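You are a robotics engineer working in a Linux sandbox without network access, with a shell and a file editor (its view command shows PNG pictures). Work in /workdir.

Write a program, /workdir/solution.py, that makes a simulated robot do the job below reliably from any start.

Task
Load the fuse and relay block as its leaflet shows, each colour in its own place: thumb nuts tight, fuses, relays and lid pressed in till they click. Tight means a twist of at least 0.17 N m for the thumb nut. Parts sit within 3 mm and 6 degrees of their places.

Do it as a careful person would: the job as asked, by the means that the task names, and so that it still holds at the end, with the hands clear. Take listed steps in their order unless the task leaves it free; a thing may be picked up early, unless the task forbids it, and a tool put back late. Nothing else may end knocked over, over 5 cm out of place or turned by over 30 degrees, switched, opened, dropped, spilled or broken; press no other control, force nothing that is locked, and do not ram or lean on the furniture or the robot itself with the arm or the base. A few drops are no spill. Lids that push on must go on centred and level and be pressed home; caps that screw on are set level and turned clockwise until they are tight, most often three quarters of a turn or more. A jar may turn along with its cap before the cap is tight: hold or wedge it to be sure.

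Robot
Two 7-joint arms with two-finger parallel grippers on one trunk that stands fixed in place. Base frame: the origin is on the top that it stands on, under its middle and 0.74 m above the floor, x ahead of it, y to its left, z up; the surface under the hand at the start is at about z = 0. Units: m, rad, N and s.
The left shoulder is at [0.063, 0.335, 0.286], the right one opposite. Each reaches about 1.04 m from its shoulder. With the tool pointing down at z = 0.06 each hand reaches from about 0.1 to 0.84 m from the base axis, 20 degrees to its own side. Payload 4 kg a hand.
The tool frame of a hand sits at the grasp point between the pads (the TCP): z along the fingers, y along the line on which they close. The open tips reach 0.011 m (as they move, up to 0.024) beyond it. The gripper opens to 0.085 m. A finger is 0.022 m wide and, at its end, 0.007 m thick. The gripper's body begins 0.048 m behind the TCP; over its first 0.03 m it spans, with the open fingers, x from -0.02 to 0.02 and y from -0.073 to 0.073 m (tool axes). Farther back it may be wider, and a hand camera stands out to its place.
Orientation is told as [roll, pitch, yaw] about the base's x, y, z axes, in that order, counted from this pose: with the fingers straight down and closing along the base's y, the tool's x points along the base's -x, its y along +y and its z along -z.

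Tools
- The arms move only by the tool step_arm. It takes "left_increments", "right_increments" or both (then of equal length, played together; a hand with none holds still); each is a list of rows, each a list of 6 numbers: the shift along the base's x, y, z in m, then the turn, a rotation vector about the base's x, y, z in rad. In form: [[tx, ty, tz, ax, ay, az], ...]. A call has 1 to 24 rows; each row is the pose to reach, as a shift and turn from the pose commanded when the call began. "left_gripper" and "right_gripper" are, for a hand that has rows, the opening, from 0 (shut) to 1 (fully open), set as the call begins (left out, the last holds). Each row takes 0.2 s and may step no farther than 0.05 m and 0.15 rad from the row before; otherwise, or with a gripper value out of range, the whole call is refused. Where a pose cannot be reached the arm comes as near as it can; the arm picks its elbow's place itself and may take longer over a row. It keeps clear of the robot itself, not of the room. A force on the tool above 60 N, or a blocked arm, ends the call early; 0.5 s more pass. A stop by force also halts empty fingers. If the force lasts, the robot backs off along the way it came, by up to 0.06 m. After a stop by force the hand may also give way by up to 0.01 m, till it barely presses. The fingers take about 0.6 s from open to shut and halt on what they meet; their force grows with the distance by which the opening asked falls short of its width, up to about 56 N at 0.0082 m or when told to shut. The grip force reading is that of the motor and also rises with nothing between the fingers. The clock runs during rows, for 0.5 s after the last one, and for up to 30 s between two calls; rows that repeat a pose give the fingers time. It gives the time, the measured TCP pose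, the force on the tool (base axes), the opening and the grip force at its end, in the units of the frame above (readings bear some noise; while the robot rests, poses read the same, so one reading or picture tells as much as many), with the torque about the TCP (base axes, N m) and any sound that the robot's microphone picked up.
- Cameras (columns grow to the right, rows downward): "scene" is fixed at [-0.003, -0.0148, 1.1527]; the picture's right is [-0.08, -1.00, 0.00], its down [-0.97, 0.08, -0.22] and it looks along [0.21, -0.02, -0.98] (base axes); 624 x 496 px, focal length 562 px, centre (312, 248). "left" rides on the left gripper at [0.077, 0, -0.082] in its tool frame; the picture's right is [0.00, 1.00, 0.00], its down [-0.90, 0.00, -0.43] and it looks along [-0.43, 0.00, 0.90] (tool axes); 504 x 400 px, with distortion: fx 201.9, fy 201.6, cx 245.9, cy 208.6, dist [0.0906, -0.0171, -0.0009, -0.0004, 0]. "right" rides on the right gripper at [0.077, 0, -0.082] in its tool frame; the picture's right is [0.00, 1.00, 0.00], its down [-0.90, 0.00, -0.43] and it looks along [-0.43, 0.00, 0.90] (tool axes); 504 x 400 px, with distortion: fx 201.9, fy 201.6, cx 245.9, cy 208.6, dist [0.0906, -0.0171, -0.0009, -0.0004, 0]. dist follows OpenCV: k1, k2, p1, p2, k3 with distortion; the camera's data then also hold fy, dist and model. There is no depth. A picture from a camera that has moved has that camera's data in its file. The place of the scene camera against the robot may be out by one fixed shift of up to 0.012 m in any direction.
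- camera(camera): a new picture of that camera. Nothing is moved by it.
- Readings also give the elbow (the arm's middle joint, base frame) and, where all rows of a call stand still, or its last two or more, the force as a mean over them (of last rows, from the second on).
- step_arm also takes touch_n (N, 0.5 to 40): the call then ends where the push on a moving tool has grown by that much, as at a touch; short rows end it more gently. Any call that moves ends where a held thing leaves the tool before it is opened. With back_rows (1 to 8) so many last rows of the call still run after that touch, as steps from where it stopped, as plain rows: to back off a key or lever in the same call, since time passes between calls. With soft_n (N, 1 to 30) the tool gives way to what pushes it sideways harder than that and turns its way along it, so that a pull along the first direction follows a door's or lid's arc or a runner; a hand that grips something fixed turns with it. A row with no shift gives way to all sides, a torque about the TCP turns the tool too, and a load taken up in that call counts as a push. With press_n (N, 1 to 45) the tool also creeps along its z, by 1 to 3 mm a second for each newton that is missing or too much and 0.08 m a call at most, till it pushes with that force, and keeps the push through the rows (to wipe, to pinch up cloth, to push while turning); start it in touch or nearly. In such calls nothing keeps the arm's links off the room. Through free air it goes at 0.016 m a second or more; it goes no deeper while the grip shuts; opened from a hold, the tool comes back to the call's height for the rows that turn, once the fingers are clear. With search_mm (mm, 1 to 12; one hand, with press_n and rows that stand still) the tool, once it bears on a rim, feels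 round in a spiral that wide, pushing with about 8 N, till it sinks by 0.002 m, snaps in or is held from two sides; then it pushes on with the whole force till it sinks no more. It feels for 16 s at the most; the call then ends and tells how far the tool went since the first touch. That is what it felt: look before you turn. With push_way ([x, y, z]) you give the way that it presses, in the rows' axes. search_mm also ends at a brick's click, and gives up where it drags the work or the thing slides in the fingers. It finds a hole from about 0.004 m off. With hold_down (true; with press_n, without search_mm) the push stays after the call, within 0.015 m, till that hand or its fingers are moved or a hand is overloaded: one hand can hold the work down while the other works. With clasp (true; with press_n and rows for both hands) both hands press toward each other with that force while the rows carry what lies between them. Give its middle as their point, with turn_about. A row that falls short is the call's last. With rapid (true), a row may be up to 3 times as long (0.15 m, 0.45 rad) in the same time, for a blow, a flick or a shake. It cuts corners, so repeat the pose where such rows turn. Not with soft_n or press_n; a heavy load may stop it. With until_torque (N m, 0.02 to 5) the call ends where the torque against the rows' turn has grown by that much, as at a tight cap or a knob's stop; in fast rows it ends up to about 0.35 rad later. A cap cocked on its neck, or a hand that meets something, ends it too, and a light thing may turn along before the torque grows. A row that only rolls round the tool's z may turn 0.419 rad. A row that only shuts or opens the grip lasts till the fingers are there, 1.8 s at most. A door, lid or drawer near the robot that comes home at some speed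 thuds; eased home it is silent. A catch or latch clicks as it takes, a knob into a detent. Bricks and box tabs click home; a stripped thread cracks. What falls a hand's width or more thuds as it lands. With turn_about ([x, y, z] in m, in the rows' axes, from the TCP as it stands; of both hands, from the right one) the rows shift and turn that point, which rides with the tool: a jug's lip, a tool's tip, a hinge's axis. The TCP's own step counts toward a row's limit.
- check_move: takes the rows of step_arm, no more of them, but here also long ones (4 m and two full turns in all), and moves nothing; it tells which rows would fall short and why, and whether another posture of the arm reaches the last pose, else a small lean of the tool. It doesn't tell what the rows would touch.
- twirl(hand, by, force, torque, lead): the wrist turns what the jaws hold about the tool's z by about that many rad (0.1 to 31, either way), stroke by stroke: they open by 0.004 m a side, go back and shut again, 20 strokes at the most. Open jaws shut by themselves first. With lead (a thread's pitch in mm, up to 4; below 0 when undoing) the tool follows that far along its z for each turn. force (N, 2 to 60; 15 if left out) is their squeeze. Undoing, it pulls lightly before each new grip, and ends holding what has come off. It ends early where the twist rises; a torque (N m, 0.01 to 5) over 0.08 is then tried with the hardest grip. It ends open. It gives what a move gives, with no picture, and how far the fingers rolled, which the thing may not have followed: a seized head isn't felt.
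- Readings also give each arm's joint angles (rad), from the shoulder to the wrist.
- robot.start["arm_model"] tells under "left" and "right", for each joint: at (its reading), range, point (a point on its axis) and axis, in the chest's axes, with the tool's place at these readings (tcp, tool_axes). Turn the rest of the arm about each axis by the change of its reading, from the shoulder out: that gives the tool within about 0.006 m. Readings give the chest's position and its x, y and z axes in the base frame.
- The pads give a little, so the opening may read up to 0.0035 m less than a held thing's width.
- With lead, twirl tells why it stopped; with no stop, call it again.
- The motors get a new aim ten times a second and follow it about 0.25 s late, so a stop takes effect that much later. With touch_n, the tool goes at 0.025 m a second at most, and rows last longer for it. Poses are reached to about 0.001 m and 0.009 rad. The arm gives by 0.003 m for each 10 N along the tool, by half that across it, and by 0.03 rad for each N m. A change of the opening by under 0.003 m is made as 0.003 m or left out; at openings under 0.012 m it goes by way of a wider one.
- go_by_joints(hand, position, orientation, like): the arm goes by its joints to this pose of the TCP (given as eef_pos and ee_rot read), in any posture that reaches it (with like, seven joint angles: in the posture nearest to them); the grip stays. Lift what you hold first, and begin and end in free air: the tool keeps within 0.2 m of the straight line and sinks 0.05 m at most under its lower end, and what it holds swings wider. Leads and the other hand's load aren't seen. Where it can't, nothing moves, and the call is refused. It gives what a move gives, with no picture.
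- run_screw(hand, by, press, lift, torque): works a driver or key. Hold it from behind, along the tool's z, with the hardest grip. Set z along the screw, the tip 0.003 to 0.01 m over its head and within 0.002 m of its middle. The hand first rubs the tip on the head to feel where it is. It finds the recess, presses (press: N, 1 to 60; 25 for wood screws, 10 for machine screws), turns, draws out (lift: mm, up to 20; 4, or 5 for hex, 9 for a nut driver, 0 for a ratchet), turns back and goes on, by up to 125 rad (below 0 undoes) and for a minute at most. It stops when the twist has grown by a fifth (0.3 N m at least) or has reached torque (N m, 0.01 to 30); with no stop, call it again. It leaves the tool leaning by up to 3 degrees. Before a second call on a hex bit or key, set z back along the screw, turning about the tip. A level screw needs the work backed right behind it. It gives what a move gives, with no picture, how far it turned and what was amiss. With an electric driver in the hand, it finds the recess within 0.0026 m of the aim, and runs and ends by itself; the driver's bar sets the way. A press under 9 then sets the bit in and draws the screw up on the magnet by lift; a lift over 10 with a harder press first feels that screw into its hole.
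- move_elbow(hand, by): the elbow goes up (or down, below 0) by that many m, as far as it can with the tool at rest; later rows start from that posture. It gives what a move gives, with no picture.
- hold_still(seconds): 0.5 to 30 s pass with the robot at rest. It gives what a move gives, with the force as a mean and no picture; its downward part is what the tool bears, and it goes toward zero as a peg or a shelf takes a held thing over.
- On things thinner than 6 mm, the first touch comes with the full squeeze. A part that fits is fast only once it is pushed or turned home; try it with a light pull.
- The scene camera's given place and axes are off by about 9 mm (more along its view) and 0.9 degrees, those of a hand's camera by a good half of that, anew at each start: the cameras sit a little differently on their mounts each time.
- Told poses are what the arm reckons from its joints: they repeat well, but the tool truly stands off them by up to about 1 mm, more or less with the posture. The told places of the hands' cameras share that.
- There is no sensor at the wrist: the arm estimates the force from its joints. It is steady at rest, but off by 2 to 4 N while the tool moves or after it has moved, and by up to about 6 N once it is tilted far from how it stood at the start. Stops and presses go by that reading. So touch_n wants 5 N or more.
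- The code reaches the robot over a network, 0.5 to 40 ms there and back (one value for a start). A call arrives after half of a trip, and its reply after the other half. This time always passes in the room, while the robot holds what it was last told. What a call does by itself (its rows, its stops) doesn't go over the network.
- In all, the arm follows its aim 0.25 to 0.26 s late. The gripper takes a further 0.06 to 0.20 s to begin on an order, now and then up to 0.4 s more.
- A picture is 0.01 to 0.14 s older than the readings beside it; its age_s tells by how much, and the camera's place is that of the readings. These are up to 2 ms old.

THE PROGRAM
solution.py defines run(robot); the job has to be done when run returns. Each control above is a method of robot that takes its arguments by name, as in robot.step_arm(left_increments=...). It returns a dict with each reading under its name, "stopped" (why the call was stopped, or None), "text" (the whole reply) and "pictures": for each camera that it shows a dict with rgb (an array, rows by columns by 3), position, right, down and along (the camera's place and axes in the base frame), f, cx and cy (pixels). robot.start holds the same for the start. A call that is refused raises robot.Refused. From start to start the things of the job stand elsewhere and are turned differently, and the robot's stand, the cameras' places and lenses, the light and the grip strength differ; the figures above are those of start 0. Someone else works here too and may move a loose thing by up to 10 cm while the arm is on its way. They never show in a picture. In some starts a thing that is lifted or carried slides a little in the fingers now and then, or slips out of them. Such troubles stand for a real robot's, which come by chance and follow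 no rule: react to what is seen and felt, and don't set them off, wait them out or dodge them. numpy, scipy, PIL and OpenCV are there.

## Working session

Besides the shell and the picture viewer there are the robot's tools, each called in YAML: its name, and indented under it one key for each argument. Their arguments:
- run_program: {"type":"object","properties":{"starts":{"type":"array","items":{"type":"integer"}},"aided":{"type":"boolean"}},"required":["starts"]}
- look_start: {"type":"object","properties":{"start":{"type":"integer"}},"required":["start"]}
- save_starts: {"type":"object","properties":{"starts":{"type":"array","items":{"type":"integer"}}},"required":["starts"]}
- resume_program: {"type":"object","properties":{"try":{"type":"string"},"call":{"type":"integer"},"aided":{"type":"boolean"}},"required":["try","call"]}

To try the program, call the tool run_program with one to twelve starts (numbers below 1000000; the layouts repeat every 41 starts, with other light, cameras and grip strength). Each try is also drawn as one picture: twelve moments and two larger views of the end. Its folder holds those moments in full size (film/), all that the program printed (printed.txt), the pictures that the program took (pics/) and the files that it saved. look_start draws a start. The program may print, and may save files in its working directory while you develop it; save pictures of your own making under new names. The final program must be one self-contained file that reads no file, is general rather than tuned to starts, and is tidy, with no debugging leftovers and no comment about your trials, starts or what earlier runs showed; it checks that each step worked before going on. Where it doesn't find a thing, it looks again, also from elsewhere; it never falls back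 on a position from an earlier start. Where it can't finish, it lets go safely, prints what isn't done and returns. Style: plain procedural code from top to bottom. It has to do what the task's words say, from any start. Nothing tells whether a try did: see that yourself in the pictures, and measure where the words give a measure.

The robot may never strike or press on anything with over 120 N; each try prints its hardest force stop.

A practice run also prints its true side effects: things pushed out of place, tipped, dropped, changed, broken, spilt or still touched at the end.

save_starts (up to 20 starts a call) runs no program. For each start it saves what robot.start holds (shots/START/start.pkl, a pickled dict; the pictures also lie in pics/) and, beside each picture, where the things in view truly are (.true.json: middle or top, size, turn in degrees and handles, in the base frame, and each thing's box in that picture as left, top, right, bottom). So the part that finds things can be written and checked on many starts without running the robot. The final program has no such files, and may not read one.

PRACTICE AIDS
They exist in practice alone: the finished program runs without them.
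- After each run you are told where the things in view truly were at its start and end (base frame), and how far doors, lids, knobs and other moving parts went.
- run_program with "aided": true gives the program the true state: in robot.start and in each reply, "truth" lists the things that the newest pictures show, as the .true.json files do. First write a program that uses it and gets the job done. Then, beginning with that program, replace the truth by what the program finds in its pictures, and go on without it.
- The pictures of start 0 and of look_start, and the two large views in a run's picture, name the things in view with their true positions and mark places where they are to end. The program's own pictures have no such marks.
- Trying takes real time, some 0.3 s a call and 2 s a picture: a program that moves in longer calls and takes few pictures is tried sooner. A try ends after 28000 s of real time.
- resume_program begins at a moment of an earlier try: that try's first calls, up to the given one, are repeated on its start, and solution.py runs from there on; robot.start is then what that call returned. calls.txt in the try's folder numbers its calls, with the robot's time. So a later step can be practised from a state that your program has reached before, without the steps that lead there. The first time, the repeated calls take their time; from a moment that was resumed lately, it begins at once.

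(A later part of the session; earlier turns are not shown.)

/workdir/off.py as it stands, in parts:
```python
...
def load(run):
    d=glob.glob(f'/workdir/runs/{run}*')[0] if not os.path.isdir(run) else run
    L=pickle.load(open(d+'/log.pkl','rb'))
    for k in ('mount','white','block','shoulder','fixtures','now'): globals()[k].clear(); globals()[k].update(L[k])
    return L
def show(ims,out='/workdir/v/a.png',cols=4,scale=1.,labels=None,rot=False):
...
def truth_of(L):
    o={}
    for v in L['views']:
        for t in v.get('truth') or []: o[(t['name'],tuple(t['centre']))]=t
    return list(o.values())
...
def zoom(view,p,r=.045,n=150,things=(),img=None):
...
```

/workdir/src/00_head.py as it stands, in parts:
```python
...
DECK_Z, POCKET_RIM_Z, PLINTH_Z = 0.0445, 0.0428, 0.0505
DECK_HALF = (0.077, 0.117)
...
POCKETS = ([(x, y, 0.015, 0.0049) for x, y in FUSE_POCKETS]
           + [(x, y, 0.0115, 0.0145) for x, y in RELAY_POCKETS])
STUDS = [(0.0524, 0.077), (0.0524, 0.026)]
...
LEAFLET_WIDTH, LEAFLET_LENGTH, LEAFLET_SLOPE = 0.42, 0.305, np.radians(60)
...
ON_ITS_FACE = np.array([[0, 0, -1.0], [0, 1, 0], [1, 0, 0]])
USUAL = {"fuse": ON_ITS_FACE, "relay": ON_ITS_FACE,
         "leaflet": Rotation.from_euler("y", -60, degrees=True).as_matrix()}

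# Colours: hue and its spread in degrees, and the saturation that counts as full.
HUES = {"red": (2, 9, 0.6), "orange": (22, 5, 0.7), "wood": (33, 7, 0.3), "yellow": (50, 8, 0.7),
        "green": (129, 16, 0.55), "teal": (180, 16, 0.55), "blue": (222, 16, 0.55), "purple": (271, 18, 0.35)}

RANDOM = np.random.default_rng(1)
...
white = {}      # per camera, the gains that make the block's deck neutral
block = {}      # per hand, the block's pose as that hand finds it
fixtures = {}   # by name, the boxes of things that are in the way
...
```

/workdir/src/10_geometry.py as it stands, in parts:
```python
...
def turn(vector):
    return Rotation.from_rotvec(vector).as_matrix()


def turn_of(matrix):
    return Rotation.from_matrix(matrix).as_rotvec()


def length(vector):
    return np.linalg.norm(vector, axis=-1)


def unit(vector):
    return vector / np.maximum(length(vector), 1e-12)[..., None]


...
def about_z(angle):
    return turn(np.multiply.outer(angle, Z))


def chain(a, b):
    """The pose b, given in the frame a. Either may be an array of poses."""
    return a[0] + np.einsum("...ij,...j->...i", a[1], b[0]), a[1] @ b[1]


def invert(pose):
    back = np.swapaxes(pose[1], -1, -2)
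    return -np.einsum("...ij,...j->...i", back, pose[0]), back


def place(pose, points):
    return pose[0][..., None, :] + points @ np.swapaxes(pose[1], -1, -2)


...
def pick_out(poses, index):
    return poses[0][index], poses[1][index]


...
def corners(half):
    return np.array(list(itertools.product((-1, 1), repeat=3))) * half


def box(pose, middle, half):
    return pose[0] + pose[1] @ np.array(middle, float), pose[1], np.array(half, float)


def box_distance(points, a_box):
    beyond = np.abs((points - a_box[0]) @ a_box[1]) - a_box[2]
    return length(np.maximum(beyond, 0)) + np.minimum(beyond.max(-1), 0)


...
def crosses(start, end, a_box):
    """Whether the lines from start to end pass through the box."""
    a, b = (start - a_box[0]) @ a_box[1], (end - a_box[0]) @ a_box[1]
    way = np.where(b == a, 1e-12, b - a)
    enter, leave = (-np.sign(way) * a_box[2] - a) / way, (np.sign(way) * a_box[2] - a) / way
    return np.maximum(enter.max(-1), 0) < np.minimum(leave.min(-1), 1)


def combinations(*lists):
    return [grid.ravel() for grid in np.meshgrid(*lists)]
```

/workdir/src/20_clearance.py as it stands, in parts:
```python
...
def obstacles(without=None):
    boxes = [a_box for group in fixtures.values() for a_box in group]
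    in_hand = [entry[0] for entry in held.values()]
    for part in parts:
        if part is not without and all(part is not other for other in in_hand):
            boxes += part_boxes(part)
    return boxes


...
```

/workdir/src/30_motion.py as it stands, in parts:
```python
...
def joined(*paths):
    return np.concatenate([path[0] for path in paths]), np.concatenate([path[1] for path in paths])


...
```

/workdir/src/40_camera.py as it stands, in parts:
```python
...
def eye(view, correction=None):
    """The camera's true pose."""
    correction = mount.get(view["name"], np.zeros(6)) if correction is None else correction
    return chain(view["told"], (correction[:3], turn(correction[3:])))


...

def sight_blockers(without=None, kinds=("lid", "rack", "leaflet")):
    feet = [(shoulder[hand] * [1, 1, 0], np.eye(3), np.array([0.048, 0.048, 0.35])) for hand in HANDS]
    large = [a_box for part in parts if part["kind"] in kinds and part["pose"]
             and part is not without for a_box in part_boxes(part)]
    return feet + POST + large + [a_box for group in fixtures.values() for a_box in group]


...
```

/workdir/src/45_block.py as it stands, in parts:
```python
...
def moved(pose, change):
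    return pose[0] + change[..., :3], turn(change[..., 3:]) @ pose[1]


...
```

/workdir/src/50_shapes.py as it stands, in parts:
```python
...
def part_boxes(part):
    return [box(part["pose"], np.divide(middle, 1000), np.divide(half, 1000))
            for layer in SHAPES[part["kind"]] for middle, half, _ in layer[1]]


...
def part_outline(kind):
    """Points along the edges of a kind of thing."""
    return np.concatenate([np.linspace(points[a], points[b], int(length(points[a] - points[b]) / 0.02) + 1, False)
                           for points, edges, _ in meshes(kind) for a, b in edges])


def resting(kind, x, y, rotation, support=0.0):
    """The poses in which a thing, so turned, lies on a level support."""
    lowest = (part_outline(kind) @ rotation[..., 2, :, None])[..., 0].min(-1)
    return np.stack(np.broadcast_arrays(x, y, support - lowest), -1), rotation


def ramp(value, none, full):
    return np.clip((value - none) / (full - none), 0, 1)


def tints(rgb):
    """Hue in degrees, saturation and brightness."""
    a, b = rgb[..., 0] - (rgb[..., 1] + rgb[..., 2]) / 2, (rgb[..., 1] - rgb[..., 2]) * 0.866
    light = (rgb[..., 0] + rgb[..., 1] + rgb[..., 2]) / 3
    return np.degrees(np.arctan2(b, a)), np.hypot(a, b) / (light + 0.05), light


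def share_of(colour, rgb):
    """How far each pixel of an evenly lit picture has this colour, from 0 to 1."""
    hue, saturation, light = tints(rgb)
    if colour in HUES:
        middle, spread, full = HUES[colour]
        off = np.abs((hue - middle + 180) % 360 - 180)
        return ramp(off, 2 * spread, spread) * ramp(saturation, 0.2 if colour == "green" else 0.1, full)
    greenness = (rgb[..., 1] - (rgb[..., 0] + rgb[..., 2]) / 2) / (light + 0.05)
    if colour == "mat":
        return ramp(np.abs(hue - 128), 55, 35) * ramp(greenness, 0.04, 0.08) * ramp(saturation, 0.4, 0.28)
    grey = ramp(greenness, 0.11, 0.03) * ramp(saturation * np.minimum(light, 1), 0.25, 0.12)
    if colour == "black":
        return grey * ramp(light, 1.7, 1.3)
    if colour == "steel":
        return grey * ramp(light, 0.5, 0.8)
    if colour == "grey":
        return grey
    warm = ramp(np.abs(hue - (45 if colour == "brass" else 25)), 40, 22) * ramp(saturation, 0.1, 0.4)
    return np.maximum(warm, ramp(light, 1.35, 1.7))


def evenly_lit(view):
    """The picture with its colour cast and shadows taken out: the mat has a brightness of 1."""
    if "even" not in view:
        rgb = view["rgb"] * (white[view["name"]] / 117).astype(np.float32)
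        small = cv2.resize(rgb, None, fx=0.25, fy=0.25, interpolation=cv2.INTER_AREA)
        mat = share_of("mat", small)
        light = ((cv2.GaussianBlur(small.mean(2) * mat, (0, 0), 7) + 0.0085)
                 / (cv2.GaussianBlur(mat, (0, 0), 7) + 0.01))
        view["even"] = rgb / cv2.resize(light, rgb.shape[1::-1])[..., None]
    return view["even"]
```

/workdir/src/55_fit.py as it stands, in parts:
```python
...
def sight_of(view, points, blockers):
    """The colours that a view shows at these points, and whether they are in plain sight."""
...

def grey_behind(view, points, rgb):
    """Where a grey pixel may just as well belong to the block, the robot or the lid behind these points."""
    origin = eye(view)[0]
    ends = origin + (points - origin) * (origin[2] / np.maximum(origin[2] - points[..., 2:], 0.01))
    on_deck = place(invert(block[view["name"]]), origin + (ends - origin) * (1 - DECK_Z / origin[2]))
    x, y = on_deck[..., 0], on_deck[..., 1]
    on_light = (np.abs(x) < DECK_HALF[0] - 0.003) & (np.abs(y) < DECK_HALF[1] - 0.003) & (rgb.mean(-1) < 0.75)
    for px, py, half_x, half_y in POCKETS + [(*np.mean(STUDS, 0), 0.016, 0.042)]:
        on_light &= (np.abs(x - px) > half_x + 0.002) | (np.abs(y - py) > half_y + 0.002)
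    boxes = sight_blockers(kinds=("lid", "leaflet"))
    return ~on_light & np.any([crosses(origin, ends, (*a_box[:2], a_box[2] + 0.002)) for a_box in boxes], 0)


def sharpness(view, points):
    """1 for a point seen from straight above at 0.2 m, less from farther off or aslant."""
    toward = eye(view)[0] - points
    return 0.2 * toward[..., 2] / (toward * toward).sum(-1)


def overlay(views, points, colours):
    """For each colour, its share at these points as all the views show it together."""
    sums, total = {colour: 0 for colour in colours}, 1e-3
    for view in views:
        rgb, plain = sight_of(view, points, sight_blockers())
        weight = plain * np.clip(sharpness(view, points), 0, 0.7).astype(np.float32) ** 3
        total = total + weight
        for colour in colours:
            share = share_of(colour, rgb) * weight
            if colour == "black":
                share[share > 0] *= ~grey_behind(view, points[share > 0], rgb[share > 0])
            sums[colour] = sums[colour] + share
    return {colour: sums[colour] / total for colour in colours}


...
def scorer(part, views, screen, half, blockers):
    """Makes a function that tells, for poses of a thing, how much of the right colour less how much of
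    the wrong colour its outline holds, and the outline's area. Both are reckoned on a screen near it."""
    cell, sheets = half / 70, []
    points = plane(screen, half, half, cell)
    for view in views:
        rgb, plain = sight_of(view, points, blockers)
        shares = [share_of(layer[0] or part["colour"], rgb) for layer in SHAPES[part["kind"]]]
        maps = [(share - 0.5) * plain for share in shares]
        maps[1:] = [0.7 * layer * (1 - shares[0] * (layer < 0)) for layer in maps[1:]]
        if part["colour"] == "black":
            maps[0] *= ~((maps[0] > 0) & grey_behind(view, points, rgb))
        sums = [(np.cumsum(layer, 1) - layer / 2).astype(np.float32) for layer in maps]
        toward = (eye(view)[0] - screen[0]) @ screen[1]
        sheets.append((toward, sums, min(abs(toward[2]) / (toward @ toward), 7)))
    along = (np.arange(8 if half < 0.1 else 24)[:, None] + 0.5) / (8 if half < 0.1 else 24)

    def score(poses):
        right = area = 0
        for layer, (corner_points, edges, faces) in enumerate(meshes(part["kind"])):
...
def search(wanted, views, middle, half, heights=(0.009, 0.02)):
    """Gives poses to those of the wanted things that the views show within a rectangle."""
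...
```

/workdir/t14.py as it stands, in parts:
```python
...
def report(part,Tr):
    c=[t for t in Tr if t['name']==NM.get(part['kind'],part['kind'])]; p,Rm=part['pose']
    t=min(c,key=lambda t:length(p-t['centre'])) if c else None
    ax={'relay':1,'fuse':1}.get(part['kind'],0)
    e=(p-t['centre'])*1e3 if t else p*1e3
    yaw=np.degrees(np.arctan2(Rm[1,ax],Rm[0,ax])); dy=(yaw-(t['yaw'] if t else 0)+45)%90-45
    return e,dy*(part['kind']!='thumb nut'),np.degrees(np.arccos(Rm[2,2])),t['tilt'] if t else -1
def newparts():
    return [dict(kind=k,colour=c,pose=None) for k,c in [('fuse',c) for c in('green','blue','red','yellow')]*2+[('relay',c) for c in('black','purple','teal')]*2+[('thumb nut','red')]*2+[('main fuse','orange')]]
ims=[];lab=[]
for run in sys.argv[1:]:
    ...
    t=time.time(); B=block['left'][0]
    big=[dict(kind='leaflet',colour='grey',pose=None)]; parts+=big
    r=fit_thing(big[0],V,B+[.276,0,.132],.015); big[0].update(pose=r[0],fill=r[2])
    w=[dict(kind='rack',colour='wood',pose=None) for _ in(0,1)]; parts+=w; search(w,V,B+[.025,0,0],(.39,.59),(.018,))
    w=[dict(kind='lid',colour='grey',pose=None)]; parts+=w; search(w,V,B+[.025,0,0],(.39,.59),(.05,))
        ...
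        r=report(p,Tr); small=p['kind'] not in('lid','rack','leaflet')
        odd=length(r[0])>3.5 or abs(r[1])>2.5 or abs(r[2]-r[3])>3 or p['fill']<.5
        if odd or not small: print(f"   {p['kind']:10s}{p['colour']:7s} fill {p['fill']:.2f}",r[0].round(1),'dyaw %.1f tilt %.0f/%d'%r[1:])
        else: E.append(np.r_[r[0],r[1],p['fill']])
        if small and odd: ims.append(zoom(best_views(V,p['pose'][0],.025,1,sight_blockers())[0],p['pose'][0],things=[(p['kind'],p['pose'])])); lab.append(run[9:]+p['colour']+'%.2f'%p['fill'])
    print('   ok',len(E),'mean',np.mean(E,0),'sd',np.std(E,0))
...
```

View /workdir/v/a.png

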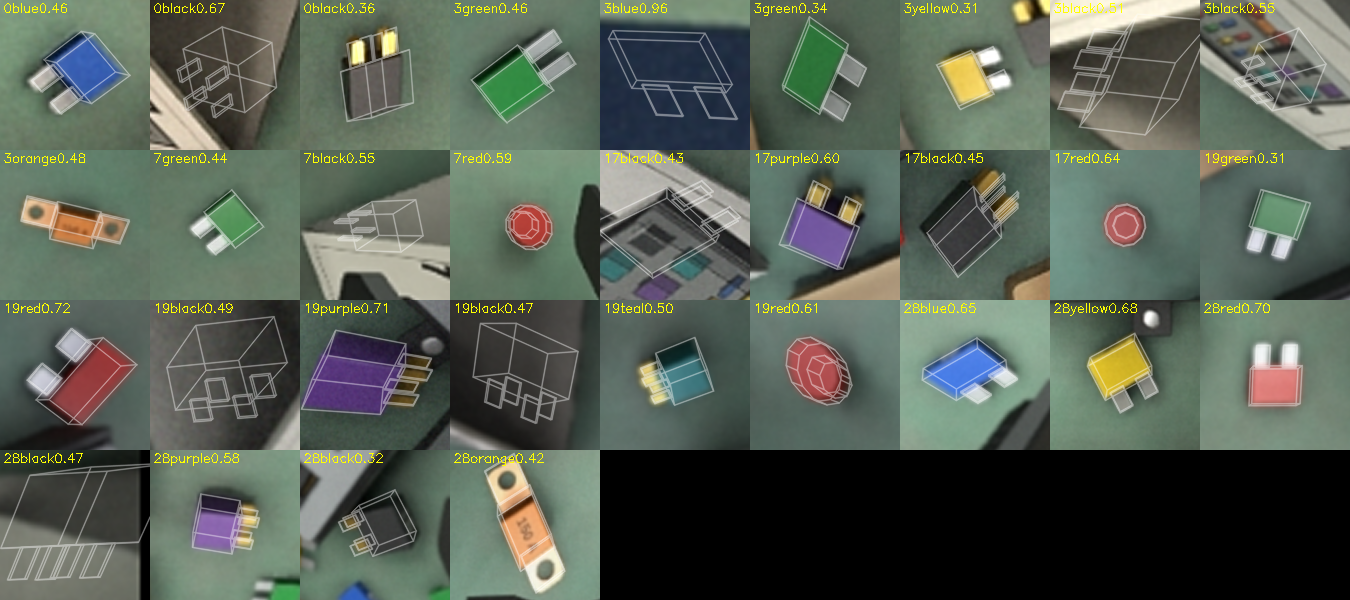

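```bash
cd /workdir && cat > ed.py <<'E'
def sub(f,a,b):
    f='/workdir/src/'+[n for n in __import__('os').listdir('/workdir/src') if n.startswith(f)][0]
    s=open(f).read(); assert s.count(a)==1,(f,s.count(a),a); open(f,'w').write(s.replace(a,b))
def fn(f,name,new):
    """replace a whole top-level function"""
    import re
    f='/workdir/src/'+[n for n in __import__('os').listdir('/workdir/src') if n.startswith(f)][0]
    s=open(f).read(); m=re.search(r'^def '+name+r'\(.*?(?=^\n\n\S|\Z)',s,re.S|re.M); assert m,name
    open(f,'w').write(s[:m.start()]+new.strip('\n')+'\n'+s[m.end():])
E
python3 - <<'E'
exec(open('ed.py').read())
fn('50','evenly_lit','''
def evenly_lit(view):
    """The picture with its colour cast and shadows taken out: the mat has a brightness of 1."""
    if "even" not in view:
        rgb = view["rgb"] * (white[view["name"]] / 117).astype(np.float32)
        small = cv2.resize(rgb, None, fx=0.25, fy=0.25, interpolation=cv2.INTER_AREA)
        mat = share_of("mat", small)
        light = ((cv2.GaussianBlur(small.mean(2) * mat, (0, 0), 7) + 0.0085)
                 / (cv2.GaussianBlur(mat, (0, 0), 7) + 0.01))
        view["even"] = rgb / cv2.resize(light, rgb.shape[1::-1])[..., None]
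    return view["even"]
''')
sub('00','"green": (129, 16, 0.55)','"green": (129, 16, 0.42)')
fn('55','grey_behind','''
def grey_behind(view, points, rgb, part=None):
    """Where a grey pixel may just as well belong to the block, the robot, the leaflet or the lid."""
    origin = eye(view)[0]
    ends = origin + (points - origin) * (origin[2] / np.maximum(origin[2] - points[..., 2:], 0.01))
    on_deck = place(invert(block[view["name"]]), origin + (ends - origin) * (1 - DECK_Z / origin[2]))
    x, y = on_deck[..., 0], on_deck[..., 1]
    on_light = (np.abs(x) < DECK_HALF[0] - 0.003) & (np.abs(y) < DECK_HALF[1] - 0.003) & (rgb.mean(-1) < 0.75)
    for px, py, half_x, half_y in POCKETS + [(*np.mean(STUDS, 0), 0.016, 0.042)]:
        on_light &= (np.abs(x - px) > half_x + 0.002) | (np.abs(y - py) > half_y + 0.002)
    boxes = sight_blockers(part, ("lid",))
    return ~on_light & np.any([crosses(origin, ends, (*a_box[:2], a_box[2] + 0.002)) for a_box in boxes], 0)
''')
sub('55','''            if colour == "black":
                share[share > 0]''','''            if colour in ("black", "grey"):
                share[share > 0]''')
sub('55','''        if part["colour"] == "black":
            maps[0] *= ~((maps[0] > 0) & grey_behind(view, points, rgb))''','''        if part["colour"] in ("black", "grey"):
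            maps[0] *= ~((maps[0] > 0) & grey_behind(view, points, rgb, part))''')
fn('55','best_views','''
def best_views(views, points, count, blockers):
    """The views that show these points best, from ways that differ."""
    middle = points.mean(0)
    scores = np.array([sight_of(view, points, blockers)[1].mean() ** 2 * min(sharpness(view, middle), 1.2) for view in views])
    ways, chosen = unit(np.array([eye(view)[0] for view in views]) - middle), []
    while len(chosen) < count and scores.max() > 0.01:
        chosen.append(views[scores.argmax()])
        scores *= ramp(length(ways - ways[scores.argmax()]), 0, 0.7)
    return chosen
''')
fn('55','improve','''
def improve(score, poses, spread, keep=(8, 4, 2, 1), settle=None):
    """Climbs from the best of the poses by ever smaller random changes. The spread is a matrix whose
    rows are the changes allowed, each a shift and a turn. Gives the best pose, its score and its fill."""
    settle = settle or (lambda tried: tried)
    weights, poses = np.log(8.5 / np.arange(1, 9)), settle(poses)
    for stage, count in enumerate(keep):
        poses = pick_out(poses, np.argsort(-score(poses)[0])[:count])
        count = len(poses[0])
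        for size in 0.78 ** np.arange(3 * stage, 3 * stage + (3 if count > 1 else 5)):
            changes = RANDOM.normal(size=(count, 16, len(spread))) @ spread * size
            changes = np.concatenate([changes, -changes], 1)
            tried = moved((np.repeat(poses[0], 32, 0), np.repeat(poses[1], 32, 0)), changes.reshape(-1, 6))
            best = np.argsort(-score(settle(tried))[0].reshape(count, 32))[:, :8]
            poses = settle(moved(poses, weights @ changes[np.arange(count)[:, None], best] / weights.sum()))
    right, area = score(poses)
    return pick_out(poses, 0), right[0], right[0] / max(area[0], 1e-9)
''')
fn('55','fit_thing','''
def support_at(position):
    """The height of what lies under a place: the top, a rack, the lid or the block."""
    boxes = fixtures["block"][1::2] + [part_boxes(part)[0] for part in parts if part["kind"] in ("rack", "lid") and part["pose"]]
    return max([0] + [middle[2] + half[2] for middle, rotation, half in boxes
                      if (np.abs((position - middle) @ rotation) < half)[:2].all()])


def fit_thing(part, views, position, reach=0.004):
    """The pose of a thing near a position: (pose, score, fill). It lies in its usual way,
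    unless it fits clearly better on another side, or leaning on a neighbour."""
    kind = part["kind"]
    size = length(part_outline(kind)).max()
    support = support_at(position) if size < 0.1 else 0
    position = np.r_[position[:2], max(position[2], support + 0.009)]
    blockers = sight_blockers(part) + [part_boxes(other)[0] for other in parts if other is not part and other["pose"]
                                       and 0.012 < length(other["pose"][0] - position) < 0.07]
    views = best_views(views, position + corners(size * np.array([0.6, 0.6, 0.1])), 4, blockers)
    if not views:
        return None, 0, 0
    score = scorer(part, views, (position, np.eye(3)), 1.5 * size + 0.016 + reach, blockers)
    spread = np.diag([0.002 + size / 50] * 3 + [0.003 / size + 0.02] * 3)

    def settle(poses):
        return resting(kind, poses[0][:, 0], poses[0][:, 1], poses[1], support)

    def lying_on(sides):
        dx, dy, yaw, side = combinations([-reach, 0, reach], [-reach, 0, reach], np.arange(24) * np.pi / 12, range(len(sides)))
        poses = position + np.stack([dx, dy, 0 * dx], 1), about_z(yaw) @ sides[side]
        return improve(score, poses, spread[[0, 1, 5]], settle=settle)

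    fits = [lying_on(SIDES[kind][:1])]
    if size < 0.1 and fits[0][2] > 0.1:
        fits.append(lying_on(SIDES[kind][1:]))
        outline = place(fits[0][0], part_outline(kind))
        if support or any(box_distance(outline, a_box).min() < 0.004 for a_box in blockers + obstacles(part)):
            starts = [moved(fit[0], RANDOM.normal(size=(150, 6)) @ spread * 2) for fit in fits]
            fits.append(improve(score, joined(*starts), spread[[0, 1, 3, 4, 5]], settle=settle))
    LAST[:] = fits
    return max(zip(fits, (1, 0.92, 0.88)), key=lambda entry: entry[0][1] * entry[1])[0]


def find_leaflet(views):
    """The pose of the leaflet's board, which leans behind the block; its stand becomes a fixture."""
    fixtures.pop("leaflet", None)
    slope = turn(-LEAFLET_SLOPE * Y)
    guess = chain(block["left"], (0.2 * X + LEAFLET_LENGTH / 2 * slope[:, 0], slope))
    lower_half = place(guess, np.array([(x, y, 0) for x in (-0.15, -0.1, -0.05) for y in np.linspace(-0.22, 0.22, 7)]))
    chosen = sum([best_views(views, lower_half[lower_half @ Y * side > guess[0][1] * side], 3, sight_blockers())
                  for side in (-1, 1)], [])
    score = scorer({"kind": "leaflet", "colour": "grey"}, chosen, guess, 0.3, sight_blockers())
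    spread = np.diag([0.012, 0.012, 0, 0, 0, 0.04])[[0, 1, 5]]
    board = improve(score, moved(guess, RANDOM.normal(size=(200, 3)) @ spread * 2), spread)[0]
    set_leaflet_boxes(board)
    return board


def set_leaflet_boxes(board):
    half = np.array([LEAFLET_LENGTH, LEAFLET_WIDTH]) / 2 + 0.003
    foot = board[0] - LEAFLET_LENGTH / 2 * board[1][:, 0], board[1] @ turn(LEAFLET_SLOPE * Y)
    fixtures["leaflet"] = [box(board, (0, 0, -0.047), (*half, 0.05)), box(foot, (0.11, 0, 0), (0.1, half[1], 0.012))]
''')
sub('00','''USUAL = {"fuse": ON_ITS_FACE, "relay": ON_ITS_FACE,
         "leaflet": Rotation.from_euler("y", -60, degrees=True).as_matrix()}
''','''ON_ITS_EDGE = np.array([[1, 0, 0], [0, 0, -1.0], [0, 1, 0]])
UPRIGHT, UPSIDE_DOWN = np.eye(3), np.diag([1.0, -1, -1])
ROLLING = Rotation.from_euler("x", 108, degrees=True).as_matrix()

# The ways in which each kind of thing can lie, the usual one first.
SIDES = {"fuse": np.array([ON_ITS_FACE, ON_ITS_EDGE, UPSIDE_DOWN]),
         "relay": np.array([ON_ITS_FACE, ON_ITS_EDGE, UPSIDE_DOWN, UPRIGHT]),
         "thumb nut": np.array([UPRIGHT, UPSIDE_DOWN, ROLLING.T, ON_ITS_EDGE]),
         "main fuse": np.array([UPRIGHT, UPSIDE_DOWN, ON_ITS_EDGE]),
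         "lid": np.array([UPRIGHT]), "rack": np.array([UPRIGHT])}
''')
sub('40','kinds=("lid", "rack", "leaflet")','kinds=("lid", "rack")')
sub('20','''        if part is not without and all(part is not other for other in in_hand):''','''        if part["pose"] and part is not without and all(part is not other for other in in_hand):''')
E
python3 - <<'E'
s=open('/workdir/t14.py').read()
s=s.replace("""    big=[dict(kind='leaflet',colour='grey',pose=None)]; parts+=big
    r=fit_thing(big[0],V,B+[.276,0,.132],.015); big[0].update(pose=r[0],fill=r[2])
""","""    board=find_leaflet(V); print('leaflet',(board[0]-B)*1e3,np.degrees(turn_of(board[1]@turn(LEAFLET_SLOPE*Y)))[2].round(1))
    v=[v for v in L['views'] if v['tag']=='scene'][0]; ims2.append(zoom(v,board[0],.8,300,[('leaflet',board)]))
""").replace("ims=[];lab=[]","ims=[];lab=[];ims2=[]").replace("best_views(V,p['pose'][0],.025,1,sight_blockers())","best_views(V,p['pose'][0]+corners(.01)*[1,1,.1],1,sight_blockers())").replace("np.arccos(Rm[2,2])","np.arccos(np.clip(Rm[2,2],-1,1))")
s=s.replace("or p['fill']<.5","or p['fill']<.4").replace("if odd or not small:","if odd or p['kind']=='lid':").replace("else: E.append","elif small: E.append").replace("odd=length","odd=small and (length").replace("<.4\n","<.4)\n")
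s+="show(ims2,out='v/b.png',cols=6,scale=.8)\n"
open('/workdir/t14.py','w').write(s)
E
python3 t14.py 014_start0 014_start3 014_start7 014_start17 014_start19 014_start28
```

```text
leaflet [279.17  -0.28 132.07] -0.1
014_start0 13s 17 [274.72 -90.93   0.  ] [275.4 -91.3   0. ]
   lid       grey    fill 0.33 [437.2 310.1  36. ] dyaw -35.5 tilt 0/-1
   relay     black   fill 0.38 [-0.9  0.3  0. ] dyaw 2.6 tilt 90/90
   relay black NOT FOUND
   ok 15 mean [ 0.27 -1.49 -0.3  -0.21  0.67] sd [0.59 0.59 0.24 0.97 0.11]
leaflet [278.73   0.01 132.07] 0.5
014_start3 12s 21 [324.81 159.87   0.  ] [325.26 159.44   0.  ]
   lid grey NOT FOUND
   fuse      blue    fill 0.39 [ 0.  -0.8 -0.5] dyaw 0.4 tilt 90/90
   relay     black   fill 0.42 [304.3 354.8   8. ] dyaw -25.5 tilt 0/90
   relay     black   fill 0.31 [ 1.3  2.8 -0. ] dyaw -1.9 tilt 90/90
   ok 14 mean [ 0.   -0.22 -0.32  0.03  0.62] sd [0.65 0.77 0.24 0.85 0.12]
leaflet [259.65  33.99 132.07] 0.4
014_start7 12s 16 [323.71 159.18   0.  ] [324.13 159.24   0.  ]
   lid       grey    fill 0.38 [-69.5 146.1  36. ] dyaw 32.3 tilt 0/-1
   relay     black   fill 0.55 [-129.5  429.1    8. ] dyaw -27.0 tilt 0/90
   relay black NOT FOUND
   relay     teal    fill 0.36 [-2.1 -5.5 10.8] dyaw -10.2 tilt 90/0
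   thumb nut red     fill 0.59 [-211.2  374.8   -0.5] dyaw 0.0 tilt 0/0
   ok 13 mean [-0.85 -0.93 -0.35  0.22  0.64] sd [0.9  0.67 0.23 0.7  0.05]
leaflet [277.12  -3.28 132.07] -1.4
014_start17 14s 16 [324.6   60.19   0.  ] [324.25  59.94   0.  ]
   lid grey NOT FOUND
   fuse green NOT FOUND
   fuse      red     fill 0.75 [0.  0.3 2. ] dyaw -1.3 tilt 115/111
   fuse green NOT FOUND
   relay     black   fill 0.37 [-178.2  391.1    8. ] dyaw 16.7 tilt 0/90
   relay black NOT FOUND
   thumb nut red     fill 0.64 [174.8   6.7  -0.5] dyaw 0.0 tilt 0/0
   ok 11 mean [-0.55  0.41 -0.27  0.13  0.66] sd [0.94 0.68 0.25 1.2  0.11]
leaflet [275.62  -3.58 132.07] 0.7
014_start19 17s 16 [324.5  -40.05   0.  ] [323.76 -39.61   0.  ]
   lid grey NOT FOUND
   fuse      red     fill 0.75 [ 0.1  0.8 -0.5] dyaw -41.8 tilt 90/90
   relay     black   fill 0.45 [153.8 430.9   8. ] dyaw 5.0 tilt 0/90
   relay     purple  fill 0.73 [-0.5  0.5  0.8] dyaw -2.9 tilt 81/90
   relay     black   fill 0.30 [-1.4  1.1 -0. ] dyaw -3.2 tilt 90/90
   relay     teal    fill 0.49 [-1.2 -0.5 -0. ] dyaw -3.8 tilt 90/90
   thumb nut red     fill 0.61 [-227.1  148.4   -0.5] dyaw -0.0 tilt 0/0
   ok 11 mean [-0.6  -0.02 -0.36  0.38  0.69] sd [0.93 0.42 0.22 0.79 0.11]
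leaflet [277.41   3.97 132.07] 0.0
014_start28 16s 19 [ 324.89 -139.6     0.  ] [ 324.37 -139.05    0.  ]
   lid grey NOT FOUND
   fuse      yellow  fill 0.66 [-0.4  0.3 -1.5] dyaw 25.6 tilt 90/79
   relay     black   fill 0.36 [-1.9  2.8  8.7] dyaw 1.7 tilt 107/90
   relay     black   fill 0.33 [-0.   2.4 -0. ] dyaw -1.5 tilt 90/90
   ok 14 mean [-0.23  1.16 -0.32 -0.28  0.61] sd [0.68 0.79 0.24 0.89 0.07]
```

View /workdir/v/a.png

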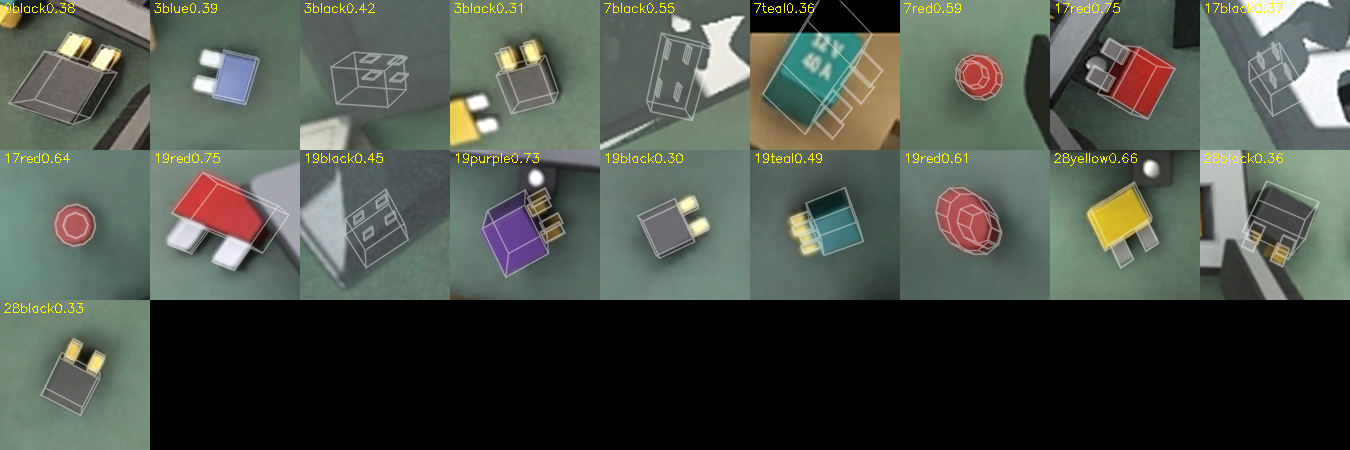

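View /workdir/v/b.png

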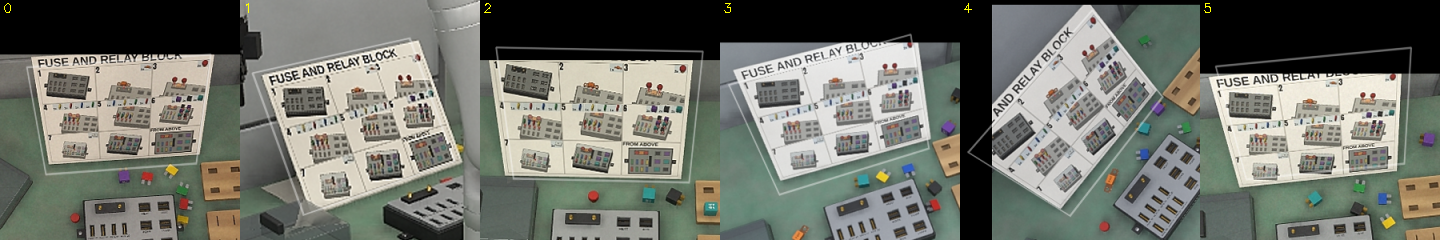

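```bash
cd /workdir && cat > t18.py <<'E'
exec(open('off.py').read())
import json
for run in sorted(glob.glob('runs/014*')):
    L=load(run); V=[v for v in L['views'] if v['tag'] in('survey','cal')]; Tr=truth_of(L); n=run.split('start')[1]
    J=json.load(open(f'shots/{n}/pics/000_scene.true.json')); J=J if isinstance(J,list) else J['things']
    lid=[t for t in Tr+J if 'lid' in t['name']]
    def cols(P,q=.3):
        o=[]
        for v in V:
            rgb,pl=sight_of(v,P,sight_blockers()); k=(pl>0)&(sharpness(v,P)>q); o+=list(rgb[k])
        return np.array(o).reshape(-1,3)
    def st(name,c):
        if not len(c): return
        h,s,l=tints(c); g=(c[:,1]-(c[:,0]+c[:,2])/2)/(l+.05); br=(c[:,2]-c[:,0])/(l+.05)
        print('  %-6s n%3d'%(name,len(c)),'g',np.percentile(g,[10,50,90]),'b-r',np.percentile(br,[10,50,90]),'l',np.percentile(l,[10,50,90]),'h %.0f s %.2f'%(np.median(h),np.median(s)))
    print(run,white)
    st('mat',cols(block['left'][0]+np.c_[np.random.uniform(-.2,-.1,200),np.random.uniform(-.55,.55,200),np.zeros(200)]))
    if lid: st('lid',cols(np.array(lid[0]['centre'])+np.c_[np.random.uniform(-.05,.05,(50,2)),np.full(50,.016)]))
    for t in Tr:
        c=cols(np.array(t['centre'])+np.c_[np.random.uniform(-.002,.002,(3,2)),np.full(3,t['foot_top_z'][1]-t['centre'][2])],.2)
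        if not len(c): continue
        h,s,l=tints(np.median(c,0))
        if 'relay' in t['name'] and s<.2: st('black',c)
        if 'maxi' in t['name'] and 100<h<170: st('green',c)
E
python3 t18.py
```

```text
runs/014_start0 {'left': array([1.12, 1.14, 1.17]), 'right': array([0.9 , 0.93, 0.99])}
  mat    n1249 g [0.01 0.14 0.18] b-r [-0.01  0.02  0.07] l [0.91 1.04 1.19] h 125 s 0.15
  lid    n150 g [0.   0.05 0.06] b-r [-0.03  0.05  0.07] l [0.74 0.93 1.1 ] h 158 s 0.07
  green  n 36 g [0.66 0.82 0.88] b-r [0.09 0.14 0.17] l [0.79 0.83 0.92] h 129 s 0.82
  green  n 12 g [0.51 0.68 0.84] b-r [0.07 0.13 0.14] l [0.82 0.91 1.03] h 128 s 0.69
  black  n 48 g [-0.02 -0.    0.01] b-r [-0.05 -0.02  0.  ] l [0.55 0.62 0.91] h 19 s 0.02
  black  n 12 g [-0.04 -0.02  0.  ] b-r [-0.03 -0.    0.01] l [0.53 0.57 0.87] h -41 s 0.02
runs/014_start17 {'left': array([0.93, 0.91, 0.89]), 'right': array([1.03, 0.98, 0.94])}
  mat    n1311 g [0.11 0.15 0.18] b-r [-0.    0.04  0.07] l [0.95 1.02 1.1 ] h 131 s 0.16
  green  n 56 g [0.21 0.61 0.88] b-r [0.01 0.14 0.2 ] l [0.74 0.83 1.42] h 131 s 0.62
  green  n 48 g [0.   0.2  0.75] b-r [-0.    0.02  0.15] l [0.8  1.25 1.41] h 127 s 0.20
  black  n  6 g [-0.01 -0.   -0.  ] b-r [-0.02 -0.01  0.01] l [0.64 0.81 0.96] h 2 s 0.01
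  black  n 42 g [-0.02 -0.    0.01] b-r [-0.03 -0.01  0.02] l [0.53 0.62 1.01] h -2 s 0.02
runs/014_start19 {'left': array([1.27, 1.24, 1.22]), 'right': array([1.09, 1.08, 1.03])}
  mat    n1270 g [0.12 0.15 0.18] b-r [-0.    0.04  0.07] l [0.95 1.03 1.1 ] h 132 s 0.16
  green  n 48 g [0.36 0.81 0.89] b-r [0.05 0.15 0.18] l [0.84 0.91 1.41] h 130 s 0.82
  green  n  9 g [0.46 0.76 0.88] b-r [0.06 0.16 0.2 ] l [0.79 0.85 1.04] h 130 s 0.78
  black  n 33 g [-0.03 -0.02  0.  ] b-r [-0.03 -0.01  0.01] l [0.53 0.59 0.83] h -38 s 0.02
  black  n 18 g [-0.02 -0.01  0.02] b-r [-0.03 -0.01  0.01] l [0.49 0.54 0.79] h -17 s 0.02
runs/014_start28 {'left': array([0.91, 0.89, 0.89]), 'right': array([0.88, 0.86, 0.87])}
  mat    n1317 g [0.12 0.14 0.17] b-r [-0.01  0.03  0.06] l [0.96 1.03 1.1 ] h 131 s 0.15
  lid    n144 g [0.01 0.06 0.07] b-r [-0.    0.07  0.09] l [0.82 1.01 1.83] h 168 s 0.08
  green  n 18 g [0.52 0.83 0.86] b-r [0.07 0.15 0.17] l [0.78 0.81 1.01] h 129 s 0.84
  green  n 47 g [0.34 0.78 0.85] b-r [0.03 0.13 0.16] l [0.86 0.88 1.09] h 128 s 0.79
  black  n 54 g [-0.01  0.    0.01] b-r [-0.03 -0.01  0.01] l [0.48 0.53 1.22] h 38 s 0.01
  black  n  6 g [-0.01 -0.    0.01] b-r [-0.03 -0.03 -0.02] l [0.5  0.64 0.78] h 19 s 0.02
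runs/014_start3 {'left': array([1.11, 1.08, 1.09]), 'right': array([0.94, 0.94, 0.98])}
  mat    n1194 g [-0.04  0.15  0.18] b-r [-0.02  0.02  0.06] l [0.86 1.02 1.11] h 127 s 0.16
  lid    n189 g [0.   0.06 0.07] b-r [-0.    0.06  0.08] l [0.71 1.   1.17] h 161 s 0.08
  green  n 30 g [0.49 0.91 0.98] b-r [0.09 0.2  0.22] l [0.81 0.84 1.12] h 131 s 0.92
  green  n 15 g [0.22 0.74 0.83] b-r [0.01 0.14 0.16] l [0.84 0.87 1.44] h 129 s 0.75
  black  n  6 g [-0.01  0.01  0.01] b-r [-0.04 -0.03 -0.  ] l [0.51 0.71 0.9 ] h 48 s 0.03
  black  n 14 g [-0.02 -0.    0.01] b-r [-0.01  0.    0.02] l [0.47 0.49 0.84] h -18 s 0.01
runs/014_start7 {'left': array([0.97, 0.96, 1.  ]), 'right': array([1.1 , 1.09, 1.12])}
  mat    n1327 g [0.11 0.15 0.18] b-r [-0.03  0.01  0.06] l [0.93 1.02 1.17] h 125 s 0.15
  green  n 40 g [0.45 0.72 0.93] b-r [0.07 0.15 0.18] l [0.75 0.82 1.04] h 130 s 0.73
  green  n 15 g [0.34 0.38 0.88] b-r [0.02 0.05 0.16] l [0.72 0.83 1.2 ] h 126 s 0.38
  black  n 36 g [-0.01  0.    0.02] b-r [-0.03 -0.01  0.01] l [0.53 0.6  1.02] h 38 s 0.02
  black  n 12 g [-0.01  0.    0.01] b-r [-0.04 -0.02 -0.01] l [0.48 0.52 0.77] h 36 s 0.02
```

```bash
cd /workdir && python3 - <<'E'
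exec(open('ed.py').read())
fn('50','share_of','''
def share_of(colour, rgb):
    """How far each pixel of an evenly lit picture has this colour, from 0 to 1."""
    hue, saturation, light = tints(rgb)
    green = rgb[..., 1] - (rgb[..., 0] + rgb[..., 2]) / 2
    if colour in HUES:
        middle, spread, full = HUES[colour]
        off = np.abs((hue - middle + 180) % 360 - 180)
        return ramp(off, 2 * spread, spread) * ramp(saturation * np.maximum(light, 1), 0.2 if colour == "green" else 0.1, full)
    if colour == "mat":
        return ramp(np.abs(hue - 128), 55, 35) * ramp(green / (light + 0.05), 0.04, 0.08) * ramp(saturation, 0.4, 0.28)
    dull = ramp(saturation * np.minimum(light, 1), 0.25, 0.12)
    if colour == "black":
        return dull * ramp(green, 0.11, 0.02) * ramp(light, 1.7, 1.3)
    if colour == "steel":
        return dull * ramp(green / (light + 0.05), 0.11, 0.03) * ramp(light, 0.5, 0.8)
    if colour == "grey":
        return dull * ramp(green / (light + 0.05), 0.13, 0.075)
    warm = ramp(np.abs(hue - (45 if colour == "brass" else 25)), 40, 22) * ramp(saturation, 0.1, 0.4)
    return np.maximum(warm, ramp(light, 1.35, 1.7))


def glare(rgb):
    """How far each pixel is bleached, so that it tells nothing of a colour."""
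    _, saturation, light = tints(rgb)
    return ramp(light, 1.15, 1.35) * ramp(saturation, 0.35, 0.2)
''')
sub('00','"green": (129, 16, 0.42)','"green": (129, 16, 0.48)')
sub('55','''        total = total + weight
''','''        weight *= 1 - 0.9 * glare(rgb)
        total = total + weight
''')
sub('55','''        if part["colour"] in ("black", "grey"):
            maps[0] *= ~((maps[0] > 0) & grey_behind(view, points, rgb, part))''','''        if part["colour"] in ("black", "grey"):
            maps[0] *= ~((maps[0] > 0) & grey_behind(view, points, rgb, part))
        else:
            maps[0] *= 1 - 0.8 * glare(rgb) * (maps[0] < 0)''')
E
python3 t14.py 014_start0 014_start3 014_start7 014_start17 014_start19 014_start28
```

```text
leaflet [278.72  -1.47 132.07] -0.2
014_start0 17s 17 [274.72 -90.93   0.  ] [275.4 -91.3   0. ]
   lid       grey    fill 0.79 [437.6 310.3  36. ] dyaw -34.7 tilt 0/-1
   relay     black   fill 0.58 [-0.2  0.2  0. ] dyaw 2.9 tilt 90/90
   relay     teal    fill 0.58 [-0.3 -1.8 -0. ] dyaw 2.7 tilt 90/90
   ok 15 mean [ 0.29 -1.54 -0.3  -0.27  0.7 ] sd [0.62 0.57 0.24 0.69 0.09]
leaflet [277.87  -2.49 132.07] 0.6
014_start3 17s 21 [324.81 159.87   0.  ] [325.26 159.44   0.  ]
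   lid       grey    fill 0.73 [ 1.3 -0.1 -0. ] dyaw -0.4 tilt 0/0
   fuse      green   fill 0.60 [-0.4 -1.9 -0.5] dyaw 2.9 tilt 90/90
   ok 16 mean [ 0.18 -0.16 -0.28 -0.05  0.66] sd [0.79 0.87 0.25 0.75 0.11]
leaflet [259.02  32.86 132.07] 0.5
014_start7 17s 16 [323.71 159.18   0.  ] [324.13 159.24   0.  ]
   lid       grey    fill 0.71 [402.7 442.8  36. ] dyaw -0.1 tilt 0/-1
   relay     black   fill 0.59 [-385.9  244.4   11.6] dyaw -7.1 tilt 30/90
   relay     teal    fill 0.53 [-0.6 -5.1 12.2] dyaw 9.0 tilt 95/0
   thumb nut red     fill 0.59 [-211.2  374.9   -0.5] dyaw 0.0 tilt 0/0
   ok 14 mean [-0.86 -0.74 -0.32  0.15  0.69] sd [0.83 0.62 0.24 1.14 0.09]
leaflet [276.27  -2.1  132.07] -1.6
014_start17 18s 16 [324.6   60.19   0.  ] [324.25  59.94   0.  ]
   lid       grey    fill 0.65 [343.1 446.3  36. ] dyaw 0.8 tilt 0/-1
   fuse      green   fill 0.40 [-0.4 -0.3 -0.5] dyaw -1.0 tilt 90/90
   thumb nut red     fill 0.64 [174.8   6.8  -0.5] dyaw 0.0 tilt 0/0
   ok 15 mean [-0.53  0.45 -0.1   0.26  0.67] sd [0.85 0.68 0.6  0.85 0.11]
leaflet [274.53  -3.79 132.07] 0.9
014_start19 18s 16 [324.5  -40.05   0.  ] [323.76 -39.61   0.  ]
   lid       grey    fill 0.56 [395.1 316.7  36. ] dyaw 13.7 tilt 0/-1
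   fuse      red     fill 0.81 [-0.1  0.5 -0.5] dyaw -41.3 tilt 90/90
   relay     black   fill 0.75 [-175.5  165.4    9.3] dyaw 29.9 tilt 56/90
   relay     purple  fill 0.74 [-0.5  0.6  0.9] dyaw -3.2 tilt 82/90
   relay     teal    fill 0.53 [-1.2 -0.4 -0. ] dyaw -3.4 tilt 90/90
   thumb nut red     fill 0.61 [-227.1  148.4   -0.5] dyaw -0.0 tilt 0/0
   ok 12 mean [-0.57  0.15 -0.33  0.13  0.72] sd [0.83 0.48 0.24 0.67 0.08]
leaflet [276.81   1.45 132.07] 0.0
014_start28 17s 19 [ 324.89 -139.6     0.  ] [ 324.37 -139.05    0.  ]
   lid       grey    fill 0.63 [ 1.8 -0.8 -0. ] dyaw 1.4 tilt 0/0
   fuse      yellow  fill 0.78 [-0.5  0.3 -1.5] dyaw 25.9 tilt 90/79
   relay     black   fill 0.56 [-1.4  1.3 -0. ] dyaw 3.6 tilt 90/90
   ok 15 mean [-0.2   1.21 -0.3  -0.01  0.64] sd [0.73 0.83 0.24 0.94 0.08]
```

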